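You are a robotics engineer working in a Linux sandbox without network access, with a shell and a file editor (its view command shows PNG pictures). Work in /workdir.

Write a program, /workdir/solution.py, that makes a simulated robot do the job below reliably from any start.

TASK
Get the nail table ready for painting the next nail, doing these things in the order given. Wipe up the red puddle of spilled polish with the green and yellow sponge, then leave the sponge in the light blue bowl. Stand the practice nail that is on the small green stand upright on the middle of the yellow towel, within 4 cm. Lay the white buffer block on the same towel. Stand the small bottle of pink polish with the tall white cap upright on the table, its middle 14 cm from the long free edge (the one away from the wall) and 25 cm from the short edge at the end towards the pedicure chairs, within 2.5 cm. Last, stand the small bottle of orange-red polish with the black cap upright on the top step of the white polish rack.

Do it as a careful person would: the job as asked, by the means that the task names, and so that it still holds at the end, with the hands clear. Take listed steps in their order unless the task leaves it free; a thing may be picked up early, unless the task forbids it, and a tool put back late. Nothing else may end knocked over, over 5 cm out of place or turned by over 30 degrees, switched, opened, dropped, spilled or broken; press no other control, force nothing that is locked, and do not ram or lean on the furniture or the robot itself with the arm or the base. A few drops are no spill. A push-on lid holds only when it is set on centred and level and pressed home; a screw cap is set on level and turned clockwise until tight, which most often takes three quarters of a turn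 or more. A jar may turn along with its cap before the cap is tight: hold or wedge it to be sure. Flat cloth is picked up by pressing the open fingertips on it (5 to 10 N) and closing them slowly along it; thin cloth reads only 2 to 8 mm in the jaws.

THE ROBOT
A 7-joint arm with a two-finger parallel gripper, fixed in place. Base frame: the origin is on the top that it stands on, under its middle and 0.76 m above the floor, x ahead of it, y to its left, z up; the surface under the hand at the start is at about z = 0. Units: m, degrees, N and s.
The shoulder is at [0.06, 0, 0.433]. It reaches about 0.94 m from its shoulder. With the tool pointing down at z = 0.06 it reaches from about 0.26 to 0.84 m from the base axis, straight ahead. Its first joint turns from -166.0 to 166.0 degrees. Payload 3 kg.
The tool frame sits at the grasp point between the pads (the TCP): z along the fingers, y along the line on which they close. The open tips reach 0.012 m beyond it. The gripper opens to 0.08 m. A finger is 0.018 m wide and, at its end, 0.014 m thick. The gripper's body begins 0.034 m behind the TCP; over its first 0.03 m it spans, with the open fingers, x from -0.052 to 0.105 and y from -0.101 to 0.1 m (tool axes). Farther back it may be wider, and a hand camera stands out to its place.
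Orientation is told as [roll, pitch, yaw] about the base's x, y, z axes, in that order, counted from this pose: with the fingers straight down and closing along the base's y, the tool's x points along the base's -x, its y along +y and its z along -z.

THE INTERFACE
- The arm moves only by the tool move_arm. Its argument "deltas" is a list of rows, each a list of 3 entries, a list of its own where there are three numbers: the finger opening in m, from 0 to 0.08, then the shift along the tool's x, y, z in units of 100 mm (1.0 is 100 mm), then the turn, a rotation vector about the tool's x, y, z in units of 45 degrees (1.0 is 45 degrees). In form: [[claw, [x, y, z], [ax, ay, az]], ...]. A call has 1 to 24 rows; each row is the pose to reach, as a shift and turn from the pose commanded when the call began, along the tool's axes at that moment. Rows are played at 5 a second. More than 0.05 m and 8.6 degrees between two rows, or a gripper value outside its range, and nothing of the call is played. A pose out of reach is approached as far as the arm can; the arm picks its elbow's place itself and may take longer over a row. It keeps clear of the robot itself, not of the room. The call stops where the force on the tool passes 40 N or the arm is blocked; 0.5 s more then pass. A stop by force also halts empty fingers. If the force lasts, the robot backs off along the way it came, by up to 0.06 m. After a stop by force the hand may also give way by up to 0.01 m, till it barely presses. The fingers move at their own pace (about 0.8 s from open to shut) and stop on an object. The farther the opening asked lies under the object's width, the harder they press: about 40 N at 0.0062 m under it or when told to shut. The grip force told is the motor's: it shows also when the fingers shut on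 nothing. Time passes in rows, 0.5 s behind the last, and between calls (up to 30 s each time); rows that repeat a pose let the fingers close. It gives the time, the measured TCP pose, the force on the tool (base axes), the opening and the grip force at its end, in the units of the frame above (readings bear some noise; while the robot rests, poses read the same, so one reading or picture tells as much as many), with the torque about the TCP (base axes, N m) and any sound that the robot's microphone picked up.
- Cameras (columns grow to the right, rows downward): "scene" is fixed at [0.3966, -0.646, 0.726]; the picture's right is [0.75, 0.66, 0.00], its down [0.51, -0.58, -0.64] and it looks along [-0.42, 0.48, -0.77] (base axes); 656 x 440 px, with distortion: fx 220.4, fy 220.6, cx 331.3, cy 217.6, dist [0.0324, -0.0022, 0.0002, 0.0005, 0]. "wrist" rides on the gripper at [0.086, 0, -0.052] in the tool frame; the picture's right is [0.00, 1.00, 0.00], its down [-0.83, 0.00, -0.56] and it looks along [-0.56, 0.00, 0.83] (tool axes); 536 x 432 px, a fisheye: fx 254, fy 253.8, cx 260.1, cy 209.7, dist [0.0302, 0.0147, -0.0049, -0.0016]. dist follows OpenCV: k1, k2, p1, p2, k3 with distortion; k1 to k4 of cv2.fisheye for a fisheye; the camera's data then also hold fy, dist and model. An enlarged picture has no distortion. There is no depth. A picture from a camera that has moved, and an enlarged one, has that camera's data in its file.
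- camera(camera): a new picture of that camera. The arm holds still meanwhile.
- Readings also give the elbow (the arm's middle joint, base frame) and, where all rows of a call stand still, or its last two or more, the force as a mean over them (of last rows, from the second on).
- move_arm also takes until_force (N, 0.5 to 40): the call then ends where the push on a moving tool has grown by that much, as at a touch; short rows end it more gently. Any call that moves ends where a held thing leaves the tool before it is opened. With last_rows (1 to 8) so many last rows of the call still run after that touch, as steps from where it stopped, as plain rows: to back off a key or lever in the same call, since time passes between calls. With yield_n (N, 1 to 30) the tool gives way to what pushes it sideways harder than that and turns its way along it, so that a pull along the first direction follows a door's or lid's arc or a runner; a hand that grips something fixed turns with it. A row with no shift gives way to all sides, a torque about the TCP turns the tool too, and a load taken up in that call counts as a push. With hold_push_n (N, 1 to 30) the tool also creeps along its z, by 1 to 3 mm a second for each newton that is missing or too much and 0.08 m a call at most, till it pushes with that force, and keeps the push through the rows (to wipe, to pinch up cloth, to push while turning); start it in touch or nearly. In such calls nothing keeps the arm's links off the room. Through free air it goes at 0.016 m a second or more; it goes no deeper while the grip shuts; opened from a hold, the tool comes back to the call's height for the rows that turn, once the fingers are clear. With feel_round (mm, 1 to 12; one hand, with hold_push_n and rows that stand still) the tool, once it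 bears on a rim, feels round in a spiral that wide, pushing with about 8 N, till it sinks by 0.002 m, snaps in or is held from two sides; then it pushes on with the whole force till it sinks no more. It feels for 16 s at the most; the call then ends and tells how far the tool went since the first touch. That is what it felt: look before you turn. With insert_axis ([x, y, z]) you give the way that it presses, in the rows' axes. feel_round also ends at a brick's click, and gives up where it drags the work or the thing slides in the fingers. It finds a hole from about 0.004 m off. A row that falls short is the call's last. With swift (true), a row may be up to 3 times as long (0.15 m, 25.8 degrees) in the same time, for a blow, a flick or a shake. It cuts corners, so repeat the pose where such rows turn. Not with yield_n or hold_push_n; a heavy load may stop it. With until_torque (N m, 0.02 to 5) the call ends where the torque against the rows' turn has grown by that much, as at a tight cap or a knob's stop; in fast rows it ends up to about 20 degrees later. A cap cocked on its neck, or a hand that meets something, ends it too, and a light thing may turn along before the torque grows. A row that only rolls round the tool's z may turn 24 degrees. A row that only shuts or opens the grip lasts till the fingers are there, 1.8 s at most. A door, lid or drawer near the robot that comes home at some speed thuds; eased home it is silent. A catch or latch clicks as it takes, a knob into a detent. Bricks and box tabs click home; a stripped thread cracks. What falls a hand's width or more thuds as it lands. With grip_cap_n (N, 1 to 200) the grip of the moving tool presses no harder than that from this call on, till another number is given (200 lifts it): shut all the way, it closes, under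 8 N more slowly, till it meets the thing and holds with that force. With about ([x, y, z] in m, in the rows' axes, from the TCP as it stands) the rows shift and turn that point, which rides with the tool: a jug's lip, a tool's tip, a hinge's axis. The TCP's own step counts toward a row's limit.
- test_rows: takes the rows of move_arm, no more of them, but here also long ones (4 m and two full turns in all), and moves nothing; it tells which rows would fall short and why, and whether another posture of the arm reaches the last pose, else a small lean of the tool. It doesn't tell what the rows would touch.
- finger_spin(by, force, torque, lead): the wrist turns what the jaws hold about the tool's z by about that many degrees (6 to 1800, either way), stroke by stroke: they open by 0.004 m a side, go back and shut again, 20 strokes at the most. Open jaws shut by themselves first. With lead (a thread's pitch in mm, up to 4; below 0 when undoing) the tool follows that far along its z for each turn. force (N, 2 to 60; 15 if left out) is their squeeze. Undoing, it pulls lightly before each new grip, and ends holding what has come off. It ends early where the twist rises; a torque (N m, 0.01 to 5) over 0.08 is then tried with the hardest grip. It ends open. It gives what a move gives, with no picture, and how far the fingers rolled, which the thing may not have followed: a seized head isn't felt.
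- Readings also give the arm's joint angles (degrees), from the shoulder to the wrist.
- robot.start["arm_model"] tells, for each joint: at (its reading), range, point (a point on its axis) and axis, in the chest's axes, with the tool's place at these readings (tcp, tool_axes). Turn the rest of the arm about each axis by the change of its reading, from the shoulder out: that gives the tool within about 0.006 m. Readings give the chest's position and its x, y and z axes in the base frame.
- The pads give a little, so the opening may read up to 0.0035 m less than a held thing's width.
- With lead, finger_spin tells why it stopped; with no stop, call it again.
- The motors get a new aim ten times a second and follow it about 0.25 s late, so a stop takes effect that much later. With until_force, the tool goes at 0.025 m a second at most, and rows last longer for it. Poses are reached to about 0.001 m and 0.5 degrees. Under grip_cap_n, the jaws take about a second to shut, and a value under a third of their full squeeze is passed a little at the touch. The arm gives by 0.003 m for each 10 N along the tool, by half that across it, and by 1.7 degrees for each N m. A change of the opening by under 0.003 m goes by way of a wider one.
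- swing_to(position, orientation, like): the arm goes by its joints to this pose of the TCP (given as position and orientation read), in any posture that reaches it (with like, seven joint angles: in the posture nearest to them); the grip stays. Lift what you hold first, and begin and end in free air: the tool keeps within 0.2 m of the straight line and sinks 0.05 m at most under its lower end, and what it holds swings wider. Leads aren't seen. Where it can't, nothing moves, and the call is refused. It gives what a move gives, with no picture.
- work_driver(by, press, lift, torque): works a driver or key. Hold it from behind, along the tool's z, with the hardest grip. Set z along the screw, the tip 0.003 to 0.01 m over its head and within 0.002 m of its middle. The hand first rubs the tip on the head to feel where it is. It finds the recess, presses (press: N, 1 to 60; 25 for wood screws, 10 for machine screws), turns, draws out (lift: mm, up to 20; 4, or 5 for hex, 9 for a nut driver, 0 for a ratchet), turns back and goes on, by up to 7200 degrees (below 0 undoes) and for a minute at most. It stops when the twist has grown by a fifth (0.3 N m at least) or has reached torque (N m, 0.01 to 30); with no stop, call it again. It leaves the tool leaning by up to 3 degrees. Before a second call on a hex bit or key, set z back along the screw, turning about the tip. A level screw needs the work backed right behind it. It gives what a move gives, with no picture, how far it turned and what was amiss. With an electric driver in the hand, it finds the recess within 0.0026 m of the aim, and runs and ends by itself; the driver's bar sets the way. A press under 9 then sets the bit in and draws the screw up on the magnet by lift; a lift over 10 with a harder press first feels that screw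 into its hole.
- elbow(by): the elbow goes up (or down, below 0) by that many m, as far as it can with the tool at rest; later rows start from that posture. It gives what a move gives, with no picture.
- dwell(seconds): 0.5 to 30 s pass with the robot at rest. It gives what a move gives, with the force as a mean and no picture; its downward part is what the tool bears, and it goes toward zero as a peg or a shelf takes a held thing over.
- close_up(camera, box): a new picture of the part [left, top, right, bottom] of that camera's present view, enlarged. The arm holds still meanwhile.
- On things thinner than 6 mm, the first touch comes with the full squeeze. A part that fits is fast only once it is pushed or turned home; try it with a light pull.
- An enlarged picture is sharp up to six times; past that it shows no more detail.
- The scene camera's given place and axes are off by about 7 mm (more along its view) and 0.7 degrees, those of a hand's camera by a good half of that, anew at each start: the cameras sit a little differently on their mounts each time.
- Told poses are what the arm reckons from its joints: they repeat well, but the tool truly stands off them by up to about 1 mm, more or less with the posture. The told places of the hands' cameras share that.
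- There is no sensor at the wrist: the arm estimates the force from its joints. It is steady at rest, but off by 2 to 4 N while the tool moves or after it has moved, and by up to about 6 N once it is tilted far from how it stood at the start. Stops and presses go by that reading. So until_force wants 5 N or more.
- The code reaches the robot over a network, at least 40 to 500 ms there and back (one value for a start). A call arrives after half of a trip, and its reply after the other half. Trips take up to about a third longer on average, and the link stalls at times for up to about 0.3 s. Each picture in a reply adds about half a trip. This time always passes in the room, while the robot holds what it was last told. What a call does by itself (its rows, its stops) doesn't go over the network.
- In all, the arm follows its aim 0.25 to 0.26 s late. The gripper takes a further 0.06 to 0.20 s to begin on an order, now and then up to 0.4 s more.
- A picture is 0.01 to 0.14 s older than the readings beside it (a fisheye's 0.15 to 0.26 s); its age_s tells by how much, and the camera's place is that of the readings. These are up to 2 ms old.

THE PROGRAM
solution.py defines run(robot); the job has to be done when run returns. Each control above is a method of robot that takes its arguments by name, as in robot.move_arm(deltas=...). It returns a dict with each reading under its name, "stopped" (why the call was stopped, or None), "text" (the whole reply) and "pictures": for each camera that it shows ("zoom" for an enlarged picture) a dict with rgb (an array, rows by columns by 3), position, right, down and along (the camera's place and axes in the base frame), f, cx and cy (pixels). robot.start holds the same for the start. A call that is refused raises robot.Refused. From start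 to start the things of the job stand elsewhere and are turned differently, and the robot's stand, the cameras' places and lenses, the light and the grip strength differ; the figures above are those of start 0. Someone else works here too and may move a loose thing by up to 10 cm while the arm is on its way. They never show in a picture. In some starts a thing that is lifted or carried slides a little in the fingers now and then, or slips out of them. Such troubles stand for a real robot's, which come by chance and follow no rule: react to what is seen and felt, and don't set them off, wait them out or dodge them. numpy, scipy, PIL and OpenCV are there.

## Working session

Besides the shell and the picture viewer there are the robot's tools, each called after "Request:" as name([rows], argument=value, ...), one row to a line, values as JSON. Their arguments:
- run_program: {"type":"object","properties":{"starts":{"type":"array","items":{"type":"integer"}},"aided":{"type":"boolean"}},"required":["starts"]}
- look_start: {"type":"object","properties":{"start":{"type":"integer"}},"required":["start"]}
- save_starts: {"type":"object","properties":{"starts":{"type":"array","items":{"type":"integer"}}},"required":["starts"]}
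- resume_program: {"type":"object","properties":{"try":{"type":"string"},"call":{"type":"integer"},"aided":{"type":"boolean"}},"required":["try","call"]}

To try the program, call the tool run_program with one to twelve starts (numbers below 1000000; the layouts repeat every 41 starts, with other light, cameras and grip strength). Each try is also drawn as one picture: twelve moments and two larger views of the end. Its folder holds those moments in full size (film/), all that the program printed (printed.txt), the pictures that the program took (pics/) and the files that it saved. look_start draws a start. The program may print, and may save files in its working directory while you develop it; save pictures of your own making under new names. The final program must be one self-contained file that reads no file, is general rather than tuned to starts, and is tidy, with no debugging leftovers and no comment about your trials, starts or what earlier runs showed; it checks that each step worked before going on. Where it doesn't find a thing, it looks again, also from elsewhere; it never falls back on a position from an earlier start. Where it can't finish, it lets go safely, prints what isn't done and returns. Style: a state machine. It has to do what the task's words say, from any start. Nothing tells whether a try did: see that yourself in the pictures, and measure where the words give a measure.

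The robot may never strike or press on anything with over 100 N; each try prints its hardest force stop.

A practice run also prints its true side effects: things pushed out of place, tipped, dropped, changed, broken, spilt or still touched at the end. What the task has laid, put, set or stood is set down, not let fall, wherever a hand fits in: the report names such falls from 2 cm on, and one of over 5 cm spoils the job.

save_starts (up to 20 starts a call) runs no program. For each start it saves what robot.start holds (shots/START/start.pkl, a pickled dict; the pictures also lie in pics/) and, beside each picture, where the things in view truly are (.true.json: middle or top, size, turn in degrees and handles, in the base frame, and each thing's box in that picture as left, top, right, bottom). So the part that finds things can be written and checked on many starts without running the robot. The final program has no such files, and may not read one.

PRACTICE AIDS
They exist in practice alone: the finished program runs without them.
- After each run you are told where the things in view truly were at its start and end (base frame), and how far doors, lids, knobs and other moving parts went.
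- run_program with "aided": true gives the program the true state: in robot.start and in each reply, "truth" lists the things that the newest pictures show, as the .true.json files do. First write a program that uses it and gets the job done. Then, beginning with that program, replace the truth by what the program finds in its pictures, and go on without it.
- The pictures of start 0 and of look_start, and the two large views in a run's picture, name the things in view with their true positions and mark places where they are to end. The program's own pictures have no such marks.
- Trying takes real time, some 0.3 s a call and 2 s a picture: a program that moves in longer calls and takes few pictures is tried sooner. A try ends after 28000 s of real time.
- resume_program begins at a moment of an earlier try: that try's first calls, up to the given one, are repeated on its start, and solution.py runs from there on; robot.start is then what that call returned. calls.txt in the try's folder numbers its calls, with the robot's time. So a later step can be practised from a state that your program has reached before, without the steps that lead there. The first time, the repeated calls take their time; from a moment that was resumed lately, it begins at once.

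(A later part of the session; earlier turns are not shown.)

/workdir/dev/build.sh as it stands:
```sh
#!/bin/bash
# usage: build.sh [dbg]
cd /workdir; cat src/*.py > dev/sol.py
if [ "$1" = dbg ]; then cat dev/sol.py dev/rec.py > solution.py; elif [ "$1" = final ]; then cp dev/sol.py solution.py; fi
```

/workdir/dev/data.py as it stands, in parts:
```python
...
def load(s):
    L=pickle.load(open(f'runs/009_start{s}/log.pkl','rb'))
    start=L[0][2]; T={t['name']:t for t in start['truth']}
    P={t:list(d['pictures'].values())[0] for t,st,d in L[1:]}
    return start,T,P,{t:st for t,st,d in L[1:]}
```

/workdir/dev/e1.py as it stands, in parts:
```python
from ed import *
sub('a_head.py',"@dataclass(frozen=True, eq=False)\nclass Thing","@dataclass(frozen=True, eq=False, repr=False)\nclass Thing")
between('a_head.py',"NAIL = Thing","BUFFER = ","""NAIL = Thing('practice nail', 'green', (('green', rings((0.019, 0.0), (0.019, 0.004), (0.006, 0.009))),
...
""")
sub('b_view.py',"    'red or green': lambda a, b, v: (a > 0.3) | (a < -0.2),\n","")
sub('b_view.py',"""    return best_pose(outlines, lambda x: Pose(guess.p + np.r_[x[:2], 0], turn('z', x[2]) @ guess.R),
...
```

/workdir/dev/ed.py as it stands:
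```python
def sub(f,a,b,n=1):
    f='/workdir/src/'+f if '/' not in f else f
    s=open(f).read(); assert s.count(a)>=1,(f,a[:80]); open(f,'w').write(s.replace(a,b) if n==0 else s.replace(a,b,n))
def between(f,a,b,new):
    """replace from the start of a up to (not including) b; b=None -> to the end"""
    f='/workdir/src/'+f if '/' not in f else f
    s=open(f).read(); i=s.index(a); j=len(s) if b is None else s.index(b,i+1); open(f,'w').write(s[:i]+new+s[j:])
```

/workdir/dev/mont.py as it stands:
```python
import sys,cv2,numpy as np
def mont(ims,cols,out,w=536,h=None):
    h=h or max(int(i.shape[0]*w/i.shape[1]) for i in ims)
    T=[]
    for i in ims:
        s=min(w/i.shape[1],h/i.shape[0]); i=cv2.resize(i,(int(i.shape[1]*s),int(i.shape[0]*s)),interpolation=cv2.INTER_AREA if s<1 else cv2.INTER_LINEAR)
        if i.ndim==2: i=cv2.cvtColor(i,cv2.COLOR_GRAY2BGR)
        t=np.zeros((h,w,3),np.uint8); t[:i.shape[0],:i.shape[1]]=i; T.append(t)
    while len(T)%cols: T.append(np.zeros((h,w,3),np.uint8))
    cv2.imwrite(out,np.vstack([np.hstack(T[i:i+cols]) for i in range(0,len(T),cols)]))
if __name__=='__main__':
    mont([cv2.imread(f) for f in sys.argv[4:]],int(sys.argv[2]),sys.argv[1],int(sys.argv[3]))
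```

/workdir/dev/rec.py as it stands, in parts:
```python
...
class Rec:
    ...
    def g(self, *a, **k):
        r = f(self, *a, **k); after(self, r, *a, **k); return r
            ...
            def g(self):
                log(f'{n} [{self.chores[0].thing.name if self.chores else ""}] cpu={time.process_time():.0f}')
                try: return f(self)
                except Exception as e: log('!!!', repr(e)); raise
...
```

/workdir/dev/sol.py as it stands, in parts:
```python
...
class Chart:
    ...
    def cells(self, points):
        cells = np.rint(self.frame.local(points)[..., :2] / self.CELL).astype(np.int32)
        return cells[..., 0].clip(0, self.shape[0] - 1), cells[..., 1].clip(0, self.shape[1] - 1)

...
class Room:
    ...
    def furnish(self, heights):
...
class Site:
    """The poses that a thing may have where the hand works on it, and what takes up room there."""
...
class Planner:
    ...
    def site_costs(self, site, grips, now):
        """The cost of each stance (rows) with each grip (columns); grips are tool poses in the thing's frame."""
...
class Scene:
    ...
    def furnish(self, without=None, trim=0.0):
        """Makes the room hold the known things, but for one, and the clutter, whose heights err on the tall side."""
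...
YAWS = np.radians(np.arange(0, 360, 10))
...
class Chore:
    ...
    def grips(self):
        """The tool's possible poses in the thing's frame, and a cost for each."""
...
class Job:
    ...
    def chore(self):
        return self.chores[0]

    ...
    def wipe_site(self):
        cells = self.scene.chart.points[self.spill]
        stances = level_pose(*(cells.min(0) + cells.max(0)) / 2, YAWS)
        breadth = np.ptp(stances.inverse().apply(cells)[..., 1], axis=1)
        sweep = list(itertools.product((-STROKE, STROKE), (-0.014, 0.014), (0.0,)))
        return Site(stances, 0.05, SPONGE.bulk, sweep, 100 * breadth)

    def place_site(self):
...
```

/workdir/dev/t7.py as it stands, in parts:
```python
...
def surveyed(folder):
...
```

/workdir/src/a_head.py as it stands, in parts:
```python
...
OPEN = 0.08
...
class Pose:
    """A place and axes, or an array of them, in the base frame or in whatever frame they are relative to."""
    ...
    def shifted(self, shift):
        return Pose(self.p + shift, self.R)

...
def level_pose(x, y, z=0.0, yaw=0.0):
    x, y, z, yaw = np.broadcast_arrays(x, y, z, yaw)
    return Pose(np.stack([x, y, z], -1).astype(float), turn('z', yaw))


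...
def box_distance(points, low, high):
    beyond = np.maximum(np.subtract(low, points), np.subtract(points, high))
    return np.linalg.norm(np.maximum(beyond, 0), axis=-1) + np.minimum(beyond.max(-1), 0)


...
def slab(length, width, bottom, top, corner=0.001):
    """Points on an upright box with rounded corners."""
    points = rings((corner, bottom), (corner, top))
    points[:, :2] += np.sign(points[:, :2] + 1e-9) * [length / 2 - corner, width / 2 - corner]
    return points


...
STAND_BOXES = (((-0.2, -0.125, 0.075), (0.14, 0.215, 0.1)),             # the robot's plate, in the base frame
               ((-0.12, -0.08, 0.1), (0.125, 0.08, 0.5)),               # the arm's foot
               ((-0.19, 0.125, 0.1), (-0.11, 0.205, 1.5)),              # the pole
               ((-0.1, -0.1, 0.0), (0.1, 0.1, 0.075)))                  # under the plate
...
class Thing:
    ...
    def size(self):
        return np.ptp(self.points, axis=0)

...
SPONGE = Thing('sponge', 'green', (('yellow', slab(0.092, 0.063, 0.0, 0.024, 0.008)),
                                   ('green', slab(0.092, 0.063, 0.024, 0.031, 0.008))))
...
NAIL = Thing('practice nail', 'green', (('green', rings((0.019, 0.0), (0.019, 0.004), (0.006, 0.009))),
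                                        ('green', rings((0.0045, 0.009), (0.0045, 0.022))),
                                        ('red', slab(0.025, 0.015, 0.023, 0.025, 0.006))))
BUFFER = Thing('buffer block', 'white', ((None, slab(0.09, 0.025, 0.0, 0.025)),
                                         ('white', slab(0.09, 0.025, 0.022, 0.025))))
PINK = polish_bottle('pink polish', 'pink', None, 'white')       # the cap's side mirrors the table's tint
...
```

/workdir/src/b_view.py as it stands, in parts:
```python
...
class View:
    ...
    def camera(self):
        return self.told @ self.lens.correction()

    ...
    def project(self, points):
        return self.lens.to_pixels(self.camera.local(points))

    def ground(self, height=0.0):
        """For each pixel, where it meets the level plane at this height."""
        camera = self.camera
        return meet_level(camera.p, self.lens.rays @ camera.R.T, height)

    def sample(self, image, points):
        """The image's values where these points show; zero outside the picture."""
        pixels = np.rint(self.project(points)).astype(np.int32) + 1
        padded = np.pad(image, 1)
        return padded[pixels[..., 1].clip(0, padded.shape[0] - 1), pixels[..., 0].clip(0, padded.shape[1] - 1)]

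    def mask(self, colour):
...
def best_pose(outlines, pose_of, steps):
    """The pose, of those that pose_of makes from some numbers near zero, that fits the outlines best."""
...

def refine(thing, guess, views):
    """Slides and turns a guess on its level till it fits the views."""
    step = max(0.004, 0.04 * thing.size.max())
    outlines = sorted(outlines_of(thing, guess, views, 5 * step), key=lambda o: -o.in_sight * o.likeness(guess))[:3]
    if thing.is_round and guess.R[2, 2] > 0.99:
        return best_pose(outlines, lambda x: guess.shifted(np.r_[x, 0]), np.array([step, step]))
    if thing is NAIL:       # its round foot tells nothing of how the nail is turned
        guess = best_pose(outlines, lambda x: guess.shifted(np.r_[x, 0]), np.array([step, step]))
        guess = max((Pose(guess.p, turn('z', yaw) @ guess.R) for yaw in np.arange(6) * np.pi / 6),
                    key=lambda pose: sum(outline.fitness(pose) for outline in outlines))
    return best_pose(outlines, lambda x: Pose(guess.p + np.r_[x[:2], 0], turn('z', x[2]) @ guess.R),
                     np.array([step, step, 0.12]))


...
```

View /workdir/dev/m.png

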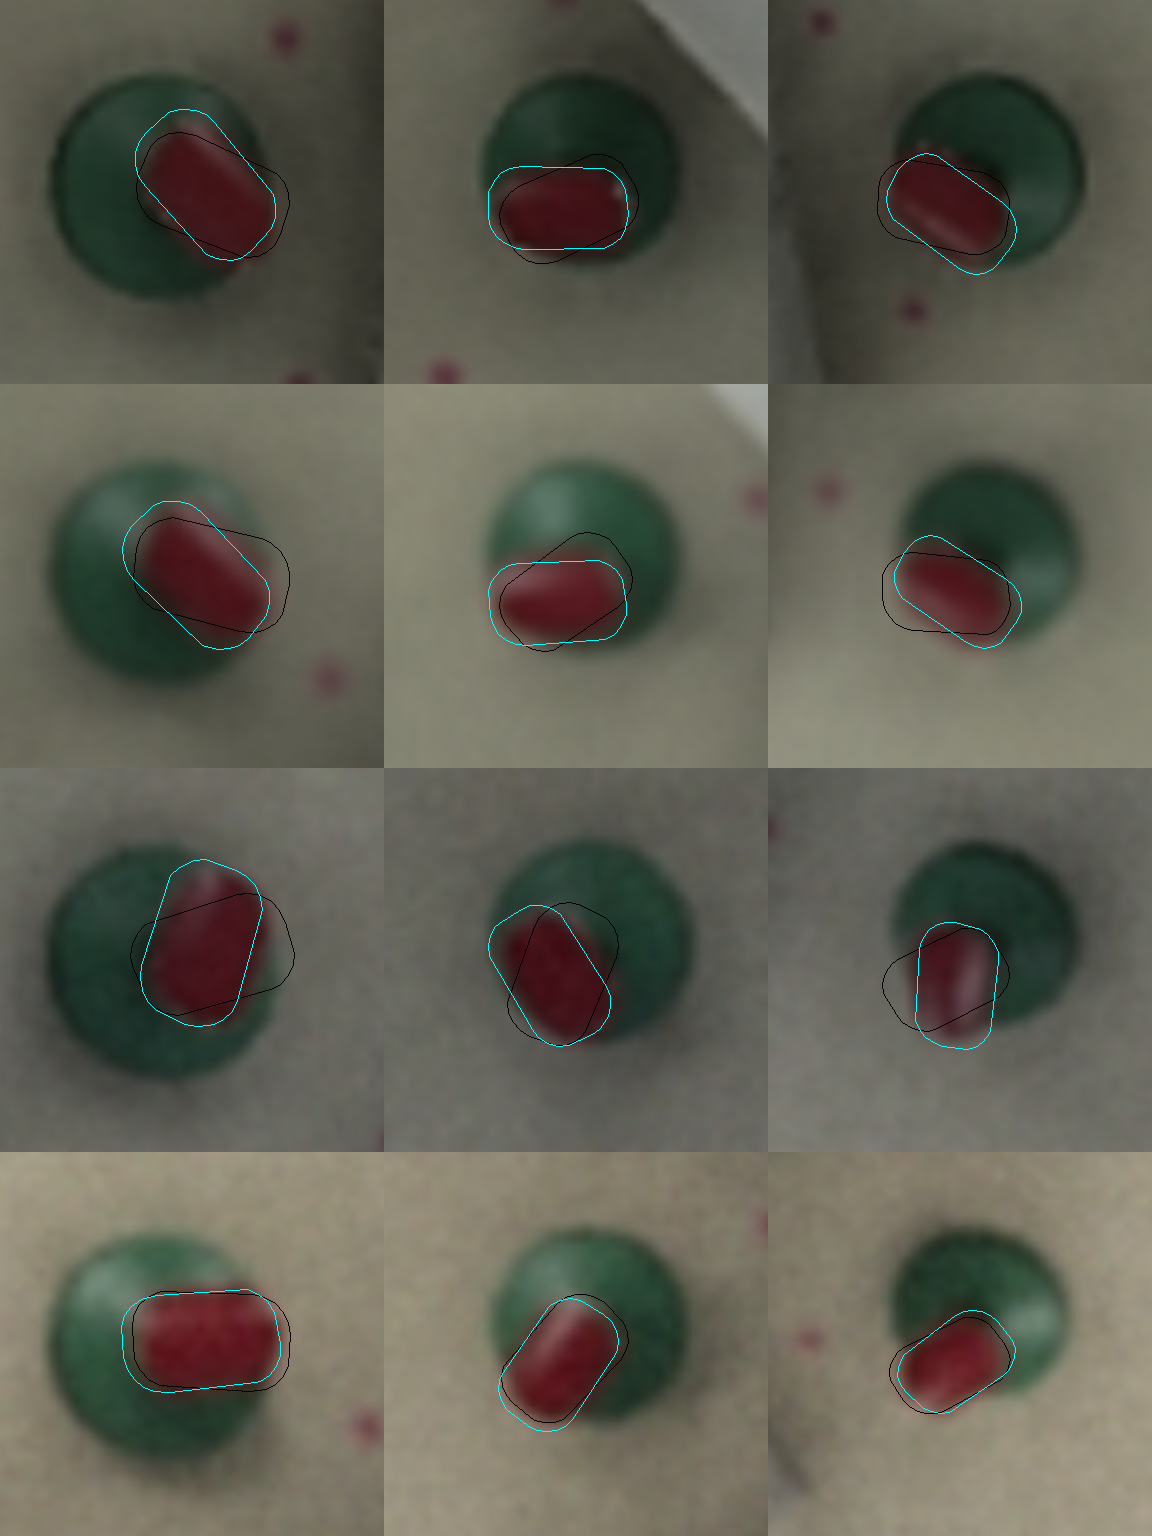

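```bash
cd /workdir && cat > dev/e2.py <<'E'
from ed import *
between('b_view.py',"    if thing is NAIL:       # its round foot","    return best_pose(outlines, lambda x: Pose(guess.p + np.r_[x[:2], 0]","""    if thing is NAIL and guess.R[2, 2] > 0.99:
        pose = best_pose(outlines, lambda x: guess.shifted(np.r_[x, 0]), np.array([step, step]))
        return level_pose(*pose.p, nail_yaw(pose.p, views))
""")
sub('b_view.py',"def refine(thing, guess, views):",'''def nail_yaw(foot, views):
    """The way that the red nail points on its round stand."""
    spread = np.zeros((2, 2))
    for view in views:
        points = (view.ground(foot[2] + NAIL.size[2])[view.mask('reddish')] - foot)[:, :2]
        points = points[np.linalg.norm(points, axis=1) < 0.019]
        if len(points) > 20:
            spread += len(points) * np.cov(points.T)
    return np.arctan2(2 * spread[0, 1], spread[0, 0] - spread[1, 1]) / 2


def refine(thing, guess, views):''')
sub('a_head.py',"slab(0.025, 0.015, 0.023, 0.025, 0.006)","slab(0.023, 0.014, 0.022, 0.025, 0.005)")
E
cd dev && python e2.py && cd .. && dev/build.sh dbg && python dev/t7.py 012_start{0,5,9,14,16,17,20,35}
```

```text
012_start0 nail [0.0006 0.0002] 175 0.79
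   spon r=0.27 tw=11 ti=20 off=0.0 op=0.080 c=0.035[1 0.10 1 j5,6=9,22] | r=0.33 tw=15 ti=20 c=0.064[1 0.10 3 j5,6=9,28] | r=0.31 tw=3 ti=20 c=0.004[3 0.13 5 j5,6=2,29] 1.0s
   prac r=0.48 tw=79 ti=20 off=0.0 op=0.036 c=0.009[5 0.23 6 j5,6=36,28] | r=0.82 tw=-176 ti=20 c=0.080[6 0.23 9 j5,6=-2,25] 0.9s
   buff r=0.41 tw=-72 ti=0 off=0.0 op=0.045 c=0.049[2 0.10 2 j5,6=0,4] | r=0.74 tw=-68 ti=0 c=0.024[2 0.10 4 j5,6=-0,46] 1.6s
   pink r=0.33 tw=-5 ti=10 off=0.0 op=0.042 c=0.027[3 0.14 3 j5,6=-2,19] | r=0.70 tw=-47 ti=10 c=0.029[2 0.14 5 j5,6=-8,55] 0.6s
   oran r=0.31 tw=-153 ti=-30 off=0.0 op=0.042 c=0.074[3 0.14 4 j5,6=15,43] | r=0.58 tw=25 ti=-30 c=0.011[5 0.20 8 j5,6=67,-6] 0.6s
012_start5 nail [0.0013 0.0013] 5 0.81
   spon !!! the hand has no room to take the sponge 0.7s
   prac r=0.36 tw=-47 ti=-10 off=0.0 op=0.044 c=0.008[1 0.10 2 j5,6=-34,-13] | r=0.63 tw=-82 ti=-10 c=0.080[4 0.23 7 j5,6=16,30] 0.7s
   buff r=0.40 tw=-83 ti=0 off=0.015 op=0.045 c=0.024[2 0.10 2 j5,6=-0,3] | r=0.70 tw=-75 ti=0 c=0.026[2 0.10 4 j5,6=0,40] 1.1s
   pink r=0.17 tw=53 ti=40 off=0.0 op=0.042 c=0.016[5 0.19 5 j5,6=32,42] | r=0.50 tw=44 ti=40 c=0.080[4 0.16 7 j5,6=22,70] 0.6s
   oran r=0.20 tw=-181 ti=-30 off=0.0 op=0.042 c=0.071[5 0.23 5 j5,6=-0,36] | r=0.53 tw=25 ti=-30 c=0.010[4 0.20 9 j5,6=65,-17] 0.5s
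012_start9 nail [-0.0001  0.0032] 6 0.69
   spon r=0.33 tw=-21 ti=0 off=0.0 op=0.080 c=0.004[1 0.10 2 j5,6=0,-4] | r=0.31 tw=17 ti=0 c=0.063[1 0.11 3 j5,6=0,-6] | r=0.34 tw=19 ti=0 c=0.004[3 0.13 5 j5,6=0,1] 0.8s
   prac r=0.40 tw=-10 ti=-10 off=0.0 op=0.036 c=0.008[3 0.12 4 j5,6=6,-13] | r=0.78 tw=-7 ti=-10 c=0.080[4 0.19 7 j5,6=2,35] 0.8s
   buff r=0.47 tw=89 ti=30 off=0.0 op=0.053 c=0.008[4 0.23 5 j5,6=51,33] | r=0.69 tw=81 ti=30 c=0.026[4 0.23 8 j5,6=30,58] 1.3s
   pink r=0.29 tw=1 ti=20 off=0.0 op=0.042 c=0.024[3 0.14 3 j5,6=1,30] | r=0.66 tw=44 ti=20 c=0.033[2 0.14 5 j5,6=13,63] 0.5s
   oran r=0.27 tw=-158 ti=-30 off=0.0 op=0.042 c=0.068[5 0.16 5 j5,6=13,41] | r=0.56 tw=30 ti=-30 c=0.016[5 0.20 9 j5,6=65,-4] 0.5s
012_start14 nail [0.0004 0.0011] 5 0.77
   spon r=0.26 tw=-17 ti=20 off=0.0 op=0.080 c=0.022[2 0.19 3 j5,6=-13,21] | r=0.34 tw=-28 ti=20 c=0.048[2 0.10 4 j5,6=-16,28] | r=0.58 tw=-30 ti=20 c=0.004[2 0.12 5 j5,6=-10,55] 0.9s
   prac r=0.38 tw=-137 ti=20 off=0.0 op=0.056 c=0.008[4 0.23 5 j5,6=43,-24] | r=0.54 tw=-55 ti=20 c=0.080[4 0.23 8 j5,6=-21,42] 0.7s
   buff r=0.23 tw=9 ti=10 off=0.0 op=0.045 c=0.008[6 0.34 7 j5,6=6,-1] | r=0.63 tw=5 ti=10 c=0.029[5 0.23 11 j5,6=1,47] 1.1s
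   pink r=0.14 tw=21 ti=40 off=0.0 op=0.042 c=0.013[5 0.23 5 j5,6=12,42] | r=0.40 tw=15 ti=40 c=0.080[5 0.19 8 j5,6=8,67] 0.6s
   oran r=0.21 tw=-177 ti=-30 off=0.0 op=0.042 c=0.067[5 0.23 6 j5,6=2,36] | r=0.53 tw=-5 ti=-30 c=0.012[5 0.20 7 j5,6=-12,-21] 0.5s
012_start16 nail [0.0014 0.0019] 177 0.77
   spon r=0.30 tw=-46 ti=10 off=0.0 op=0.080 c=0.049[1 0.10 2 j5,6=-35,8] | r=0.31 tw=-21 ti=10 c=0.057[1 0.10 3 j5,6=-15,10] | r=0.35 tw=-3 ti=10 c=0.004[2 0.13 4 j5,6=-1,19] 0.8s
   prac r=0.30 tw=85 ti=10 off=0.0 op=0.056 c=0.004[2 0.11 3 j5,6=65,1] | r=0.63 tw=78 ti=10 c=0.080[4 0.23 9 j5,6=14,36] 0.7s
   buff !!! the hand has no room to take the buffer block 0.9s
   pink r=0.17 tw=53 ti=40 off=0.0 op=0.042 c=0.014[5 0.23 5 j5,6=33,42] | r=0.50 tw=44 ti=40 c=0.080[4 0.19 7 j5,6=22,70] 0.6s
   oran r=0.20 tw=0 ti=30 off=0.0 op=0.042 c=0.061[5 0.23 5 j5,6=0,36] | r=0.49 tw=-113 ti=30 c=0.016[3 0.20 5 j5,6=-62,31] 0.6s
012_start17 nail [-0.0001 -0.0001] 178 0.8
   spon r=0.36 tw=9 ti=20 off=0.0 op=0.080 c=0.004[1 0.10 2 j5,6=5,31] | r=0.35 tw=22 ti=20 c=0.066[1 0.10 3 j5,6=12,30] | r=0.28 tw=40 ti=20 c=0.004[4 0.19 7 j5,6=28,24] 0.8s
   prac r=0.44 tw=37 ti=30 off=0.0 op=0.056 c=0.006[5 0.23 8 j5,6=18,51] | r=0.84 tw=-175 ti=30 c=0.064[5 0.23 10 j5,6=-5,12] 1.1s
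   buff r=0.51 tw=-14 ti=20 off=0.0 op=0.045 c=0.080[3 0.10 3 j5,6=-5,46] | r=0.79 tw=-159 ti=20 c=0.031[2 0.10 4 j5,6=-13,23] 1.6s
   pink r=0.38 tw=-119 ti=0 off=0.0 op=0.042 c=0.026[2 0.14 3 j5,6=-0,7] | r=0.75 tw=-117 ti=0 c=0.080[2 0.14 5 j5,6=-0,50] 0.6s
   oran r=0.34 tw=-143 ti=-30 off=0.0 op=0.042 c=0.071[4 0.19 4 j5,6=20,45] | r=0.60 tw=29 ti=-30 c=0.012[4 0.20 8 j5,6=-73,7] 0.5s
012_start20 nail [ 0.001  -0.0012] 176 0.78
   spon r=0.22 tw=-5 ti=20 off=0.0 op=0.080 c=0.020[1 0.10 2 j5,6=-5,17] | r=0.31 tw=34 ti=20 c=0.045[1 0.10 3 j5,6=23,24] | r=0.29 tw=30 ti=20 c=0.004[4 0.23 8 j5,6=20,27] 0.8s
   prac r=0.41 tw=-117 ti=30 off=0.0 op=0.036 c=0.004[5 0.23 6 j5,6=-91,22] | r=0.82 tw=-169 ti=30 c=0.079[5 0.16 7 j5,6=-13,9] 0.9s
   buff r=0.61 tw=-41 ti=30 off=0.03 op=0.053 c=0.013[2 0.10 2 j5,6=-16,69] | r=0.75 tw=-98 ti=30 c=0.020[3 0.16 6 j5,6=-33,52] 1.4s
   pink r=0.33 tw=-173 ti=-10 off=0.0 op=0.042 c=0.024[2 0.14 3 j5,6=3,18] | r=0.71 tw=-174 ti=-10 c=0.080[2 0.14 5 j5,6=1,63] 0.6s
   oran r=0.29 tw=-41 ti=50 off=0.0 op=0.042 c=0.042[4 0.19 4 j5,6=-22,64] | r=0.55 tw=-119 ti=50 c=0.018[2 0.19 5 j5,6=-80,45] 0.5s
012_start35 nail [-0.0002  0.0021] 0 0.74
   spon r=0.35 tw=-15 ti=0 off=0.0 op=0.080 c=0.023[2 0.19 3 j5,6=-0,-1] | r=0.40 tw=-41 ti=0 c=0.056[1 0.11 5 j5,6=-0,4] | r=0.50 tw=-39 ti=0 c=0.004[2 0.13 4 j5,6=-0,17] 0.7s
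   prac r=0.29 tw=-113 ti=-10 off=0.0 op=0.036 c=0.018[2 0.11 3 j5,6=54,4] | r=0.45 tw=-161 ti=-10 c=0.077[5 0.23 8 j5,6=6,26] 0.7s
   buff r=0.36 tw=110 ti=40 off=0.015 op=0.053 c=0.016[6 0.19 8 j5,6=87,35] | r=0.53 tw=35 ti=40 c=0.022[5 0.23 12 j5,6=17,74] 1.1s
   pink r=0.17 tw=-19 ti=40 off=0.0 op=0.042 c=0.014 !!! there is no free way 0.3s
   oran r=0.26 tw=-161 ti=-30 off=0.0 op=0.042 c=0.044[6 0.23 6 j5,6=11,40] | r=0.53 tw=7 ti=-30 c=0.013[5 0.20 7 j5,6=16,-21] 0.5s
```

```bash
cd /workdir && cat > dev/t11.py <<'E'
from t7 import *
import replay as R; R.__dict__['_log']=open('/dev/null','w')
def hmap(job,th):
    sc=job.scene; H=[]
    old=sc.room.furnish; sc.room.furnish=lambda h:H.append(h); sc.furnish(); sc.room.furnish=old
    c=sc.poses[th].p; g=np.arange(-.2,.2,.001); P=np.dstack([c[0]-g[:,None]+0*g, c[1]-g[None]+0*g[:,None], np.zeros((len(g),len(g)))])
    h=H[0][sc.chart.cells(P)]; im=cv2.applyColorMap((h/.22*255).astype(np.uint8),cv2.COLORMAP_TURBO)
    lo,hi=STAND_BOXES[0]; im[box_distance(P[...,:2],lo[:2],hi[:2])<0]//=2
    im[box_distance(P[...,:2],lo[:2],hi[:2])<0]+=100
    v=min(job.views,key=lambda v:np.linalg.norm(v.camera.p[:2]-c[:2])+1*(not v.sample(v.valid,c[None])[0]))
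    px=v.project(P).astype(np.float32); ph=cv2.remap(v.rgb[...,::-1].copy(),px[...,0],px[...,1],cv2.INTER_LINEAR)
    return np.hstack([im,ph])
ims=[]
for f,th in (('012_start5',SPONGE),('012_start16',BUFFER),('012_start35',PINK)):
    job=surveyed('runs/'+f); sc=job.scene; ims.append(hmap(job,th))
    while job.chore.thing is not th: job.chores.pop(0); job.spill=job.spill*False
    ch=job.chore; grips,costs=ch.grips(); sc.furnish(th); print(f,sc.poses[th].p,np.degrees(sc.poses[th].yaw))
    sh=(len(ch.tilts),len(ch.offsets))
    print('grip',costs.reshape(sh).T.round()); print('place',job.planner.site_costs(job.place_site(),grips,job.arm.pose).min(0).reshape(sh).T.round())
    if th is SPONGE: print('wipe',job.planner.site_costs(job.wipe_site(),grips,job.arm.pose).min(0).reshape(sh).T.round())
    st=sc.poses[th]@level_pose(0,0,0,YAWS if th.is_round else np.array([0,np.pi]))
    for skew in np.radians(ch.skews):
        op=min(OPEN, ch.width / np.cos(skew) + 0.018 * abs(np.tan(skew)) + 0.02)
        print('pick',round(np.degrees(skew)),job.planner.site_costs(Site(st,op,th.bulk,skew=skew),grips,job.arm.pose).min(0).reshape(sh).T.round())
cv2.imwrite('dev/m.png',np.vstack(ims))
E
python dev/t11.py
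```

```text
012_start5 [ 0.1199 -0.2301  0.    ] 174.7035283071835
grip [[4. 3. 3. 3. 4. 5.]
 [2. 1. 1. 1. 2. 3.]
 [1. 0. 0. 0. 1. 2.]
 [2. 1. 1. 1. 2. 3.]
 [4. 3. 3. 3. 4. 5.]]
place [[1009. 1009. 1009. 1009. 1009. 1009.]
 [1009.    7.    9.    7.    6. 1009.]
 [   7.    7.   11.    7.    6. 1009.]
 [   7.    8.    9.    6. 1009. 1009.]
 [1009. 1009. 1009. 1009. 1009. 1009.]]
wipe [[10. 10.  9.  7.  6.  6.]
 [10. 10.  9.  7.  6.  6.]
 [10. 10.  8.  7.  6.  6.]
 [10.  9.  7.  7.  7.  9.]
 [ 9.  9.  7.  7. 10.  9.]]
pick 0 [[  18. 1009. 1009. 1009. 1009. 1009.]
 [  31. 1009. 1009. 1009. 1009. 1009.]
 [1009. 1009. 1009. 1009. 1009.    8.]
 [1009. 1009. 1009. 1009.   13.    7.]
 [1009. 1009. 1010.   12.   10.    4.]]
012_start16 [-0.0183  0.2404  0.    ] 155.04418800982606
grip [[  10.    8.    6.    5.    4.    4.    4.    5.    6. 1008. 1010. 1013.]
 [   7.    5.    3.    2.    1.    1.    1.    2.    3. 1005. 1007. 1010.]
 [1006.    4.    2.    1.    0.    0.    0.    1.    2.    4. 1006. 1009.]
 [1007.    5.    3.    2.    1.    1.    1.    2.    3.    5.    7. 1010.]
 [1010.    8.    6.    5.    4.    4.    4.    5.    6.    8.   10.   13.]]
place [[1005. 1005. 1005.    6.    6.    6.    5.    5.    5.    6.    7. 1005.]
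 [1005. 1005. 1005.    6.    6.    6.    5.    5.    5.    6.    7. 1005.]
 [1005. 1005. 1005.    6.    6.    6.    5.    5.    5.    6.    6. 1005.]
 [1005. 1005. 1005.    6.    6.    5.    5.    5.    5.    6.    7. 1005.]
 [1005. 1005. 1005.    6.    6.    5.    5.    5.    6.    6.    7. 1005.]]
pick 0 [[1000. 1000. 1000. 1009. 1009. 1009. 1009. 1009. 1009. 1009. 1000. 1000.]
 [1000. 1000. 1000. 1009. 1009. 1009. 1009. 1009. 1009. 1009. 1000. 1000.]
 [1000. 1000. 1000. 1009. 1009. 1009. 1009. 1009. 1009. 1009. 1000. 1000.]
 [1000. 1000. 1000. 1009. 1009. 1009. 1009. 1009. 1009. 1009. 1000. 1000.]
 [1000. 1000. 1000. 1009. 1009. 1009. 1009. 1009. 1009. 1009. 1000. 1000.]]
pick 20 [[1000. 1000. 1000. 1009. 1009. 1009. 1009. 1009. 1009. 1009. 1000. 1000.]
 [1000. 1000. 1000. 1009. 1009. 1009. 1009. 1009. 1009. 1009. 1000. 1000.]
 [1000. 1000. 1000. 1009. 1009. 1009. 1009. 1009. 1009. 1009. 1000. 1000.]
 [1000. 1000. 1000. 1009. 1009. 1009. 1009. 1009. 1009. 1009. 1000. 1000.]
 [1000. 1000. 1000. 1009. 1009. 1009. 1009. 1009. 1009. 1009. 1000. 1000.]]
pick -20 [[1000. 1000. 1000. 1009. 1009. 1009. 1009. 1009. 1009. 1009. 1000. 1000.]
 [1000. 1000. 1000. 1009. 1009. 1009. 1009. 1009. 1009. 1009. 1000. 1000.]
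 [1000. 1000. 1000. 1009. 1009. 1009. 1009. 1009. 1009. 1009. 1000. 1000.]
 [1000. 1000. 1000. 1009. 1009. 1009. 1009. 1009. 1009. 1009. 1000. 1000.]
 [1000. 1000. 1000. 1009. 1009. 1009. 1009. 1009. 1009. 1009. 1000. 1000.]]
pick 40 [[1000. 1000. 1000. 1009. 1009. 1009. 1009. 1009. 1009. 1009. 1000. 1000.]
 [1000. 1000. 1000. 1009. 1009. 1009. 1009. 1009. 1009. 1009. 1000. 1000.]
 [1000. 1000. 1000. 1009. 1009. 1009. 1009. 1009. 1009. 1009. 1000. 1000.]
 [1000. 1000. 1000. 1009. 1009. 1009. 1009. 1009. 1009. 1009. 1000. 1000.]
 [1000. 1000. 1000. 1009. 1009. 1009. 1009. 1009. 1009. 1009. 1000. 1000.]]
pick -40 [[1000. 1000. 1000. 1009. 1009. 1009. 1009. 1009. 1009. 1009. 1000. 1000.]
 [1000. 1000. 1000. 1009. 1009. 1009. 1009. 1009. 1009. 1009. 1000. 1000.]
 [1000. 1000. 1000. 1009. 1009. 1009. 1009. 1009. 1009. 1009. 1000. 1000.]
 [1000. 1000. 1000. 1009. 1009. 1009. 1009. 1009. 1009. 1009. 1000. 1000.]
 [1000. 1000. 1000. 1009. 1009. 1009. 1009. 1009. 1009. 1010. 1000. 1000.]]
012_start35 [ 0.1994 -0.0995  0.    ] 153.39944076538086
grip [[6. 4. 2. 1. 0. 0. 0. 1. 2. 4. 6. 9.]]
place [[1000.    1.    1.    1.    1.    5.    1.    0.    0.    0.    0.    0.]]
pick 0 [[1000.    3.    6. 1009. 1009. 1009. 1009. 1009.    9.    2.    5. 1009.]]
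```

View /workdir/dev/m.png

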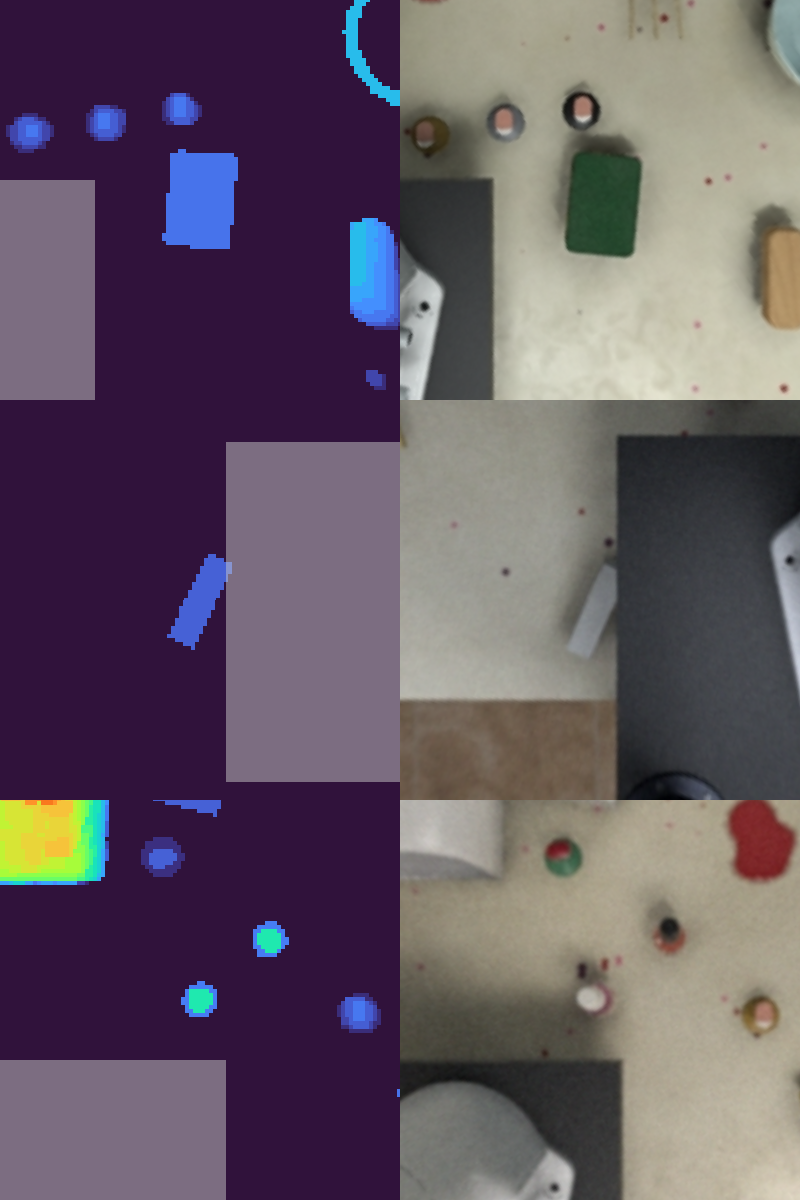

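```bash
cd /workdir && dev/lg 012_start16 "REACH \[buffer" 40; python - <<'E'
import json,glob
for s in (16,5):
    for f in glob.glob(f'shots/{s}/pics/*scene*.true.json'):
        d=json.load(open(f))
        for t in d if isinstance(d,list) else d['things']:
            if any(k in t['name'] for k in ('buffer','sponge','bowl')): print(s,t)
E
ls shots | tr '\n' ' '
```

```text
REACH [buffer block]
 grip plan p=[-0.045 0.253 0.016] az=113 r=0.27 tw=-2 tilt=40 hold [0.03 0. 0.0165] open 0.068 clear [0.004]
 path n=73 top=0.10 clear=0.032
 64 16 t=125 p=[-0.0584 0.2781 0.093 ] F=[0.9 0.4 0. ] gap=0.0546 q=[ 96 29 15 142 -12 51 8] 
 truth: white buffer block [-0.021 0.24 0.013] -> [0.01 0.268 0.013] tilt 0
 65 camera
 truth: white buffer block [0.01 0.268 0.013] -> [0.04 0.294 0.013] tilt 0
 find buffer block n=1 score=0.95 [0.027 0.285 0. ] yaw=162 up=1.00 err [-12.8 -9.4]
 grip plan p=[0.027 0.285 0.016] az=97 r=0.29 tw=-25 tilt=40 hold [0. 0. 0.0165] open 0.068 clear [0.0243]
 path n=20 top=0.09 clear=0.044
 66 5 t=128 p=[0.0128 0.3075 0.0918] F=[-0.2 0.8 1.4] gap=0.0546 q=[ 92 29 10 141 -22 51 2] 
 67 camera
 find buffer block n=1 score=0.97 [0.04 0.296 0. ] yaw=160 up=1.00 err [0.2 1.7]
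 grip plan p=[0.026 0.301 0.016] az=96 r=0.30 tw=-43 tilt=40 hold [0.015 0. 0.0165] open 0.053 clear [0.0165]
 path n=12 top=0.09 clear=0.042
 68 3 t=131 p=[0.0057 0.3185 0.0916] F=[-0.2 1.5 1.2] gap=0.0546 q=[ 97 29 9 141 -32 51 -3] 
 69 camera
 find buffer block n=1 score=0.98 [0.04 0.295 0. ] yaw=159 up=1.00 err [0.4 1. ]
GRIP [buffer block]
 70 2 t=133 p=[0.0154 0.3094 0.0564] F=[0.5 0.4 0.6] gap=0.0532 q=[ 98 35 7 140 -36 46 0] 
 71 camera
 find buffer block n=1 score=0.94 [0.04 0.295 0. ] yaw=160 up=1.00 err [0.4 1.1]
 72 9 t=136 p=[0.0265 0.3005 0.0162] F=[0.7 0.5 1.5] gap=0.0532 q=[ 99 42 4 138 -41 42 3] {'until_force': 7} 
 73 2 t=138 p=[0.0265 0.3005 0.0162] F=[0.5 0.6 1.3] gap=0.0249 q=[ 98 42 4 138 -40 42 3] {'grip_cap_n': 20} 
 inhand [ 8. 1. 11. 1.]
 74 5 t=140 p=[0.0049 0.3183 0.0913] F=[ 1.3 0.5 -0.2] gap=0.0249 q=[ 96 29 10 141 -33 51 -3] 
CARRY [buffer block]
 chosen p=[0.273 0.517 0.021] az=68 r=0.56 tw=-109 tilt=40 clear [0.0208]
 path n=48 top=0.10 clear=0.042
 75 9 t=142 p=[0.2461 0.5194 0.0976] F=[0.7 0.7 1.2] gap=0.0246 q=[ 85 39 -8 119 -68 38 -36] 
 76 camera
 find towel n=1 score=0.92 [0.288 0.587 0. ] yaw=175 up=1.00 err [1.2 5.4]
SET_DOWN [buffer block]
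 77 3 t=144 p=[0.2629 0.5185 0.0499] F=[1.6 1.5 0.6] gap=0.0246 q=[ 84 47 -9 114 -71 35 -33] 
 78 10 t=147 p=[0.2727 0.5169 0.0207] F=[0.4 1.4 4.3] gap=0.0246 q=[ 84 52 -10 111 -73 34 -31] {'until_force': 5} STOP 9: 
 79 2 t=148 p=[0.2726 0.5169 0.0207] F=[0. 0.9 3. ] gap=0.0406 q=[ 83 52 -10 111 -72 34 -31] 
 80 5 t=150 p=[0.2459 0.519 0.0953] F=[1.9 0.1 0.8] gap=0.0406 q=[ 84 40 -7 119 -68 39 -36] 
CHECK_PLACE [buffer block]
 81 camera
 find buffer block n=1 score=0.89 [0.285 0.517 0.005] yaw=176 up=1.00 err [0.3 0.5]
REACH [pink polish]
16 {'name': 'sponge', 'centre': [0.299, -0.18, 0.016], 'corners': [[0.338, -0.143, 0.003], [0.25, -0.158, 0.003], [0.26, -0.217, 0.003], [0.348, -0.202, 0.017]], 'top_z': 0.032, 'box': [164, 177, 198, 202]}
16 {'name': 'soak bowl', 'centre': [0.191, -0.327, 0.028], 'size': [0.14, 0.136, 0.056], 'yaw': -179.0, 'tilt': 0, 'foot_top_z': [0.0, 0.056], 'box': [161, 140, 198, 168]}
16 {'name': 'white buffer block', 'centre': [-0.021, 0.24, 0.013], 'size': [0.09, 0.025, 0.025], 'yaw': 156.0, 'tilt': 0, 'foot_top_z': [0.0, 0.025], 'box': [304, 182, 326, 198]}
5 {'name': 'sponge', 'centre': [0.119, -0.229, 0.016], 'corners': [[0.077, -0.195, 0.017], [0.072, -0.254, 0.003], [0.161, -0.263, 0.003], [0.166, -0.204, 0.003]], 'top_z': 0.032, 'box': [323, 224, 351, 254]}
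5 {'name': 'soak bowl', 'centre': [0.285, -0.446, 0.028], 'size': [0.14, 0.136, 0.056], 'yaw': 174.0, 'tilt': 0, 'foot_top_z': [0.0, 0.056], 'box': [294, 291, 343, 345]}
5 {'name': 'white buffer block', 'centre': [0.207, 0.372, 0.013], 'size': [0.09, 0.025, 0.025], 'yaw': 154.0, 'tilt': 0, 'foot_top_z': [0.0, 0.025], 'box': [441, 166, 459, 184]}
0 1 10 11 12 13 14 15 16 17 18 19 2 20 21 22 23 24 25 26 27 28 29 3 30 31 32 33 34 35 36 37 38 39 4 40 41 42 44 5 6 7 8 9 
```

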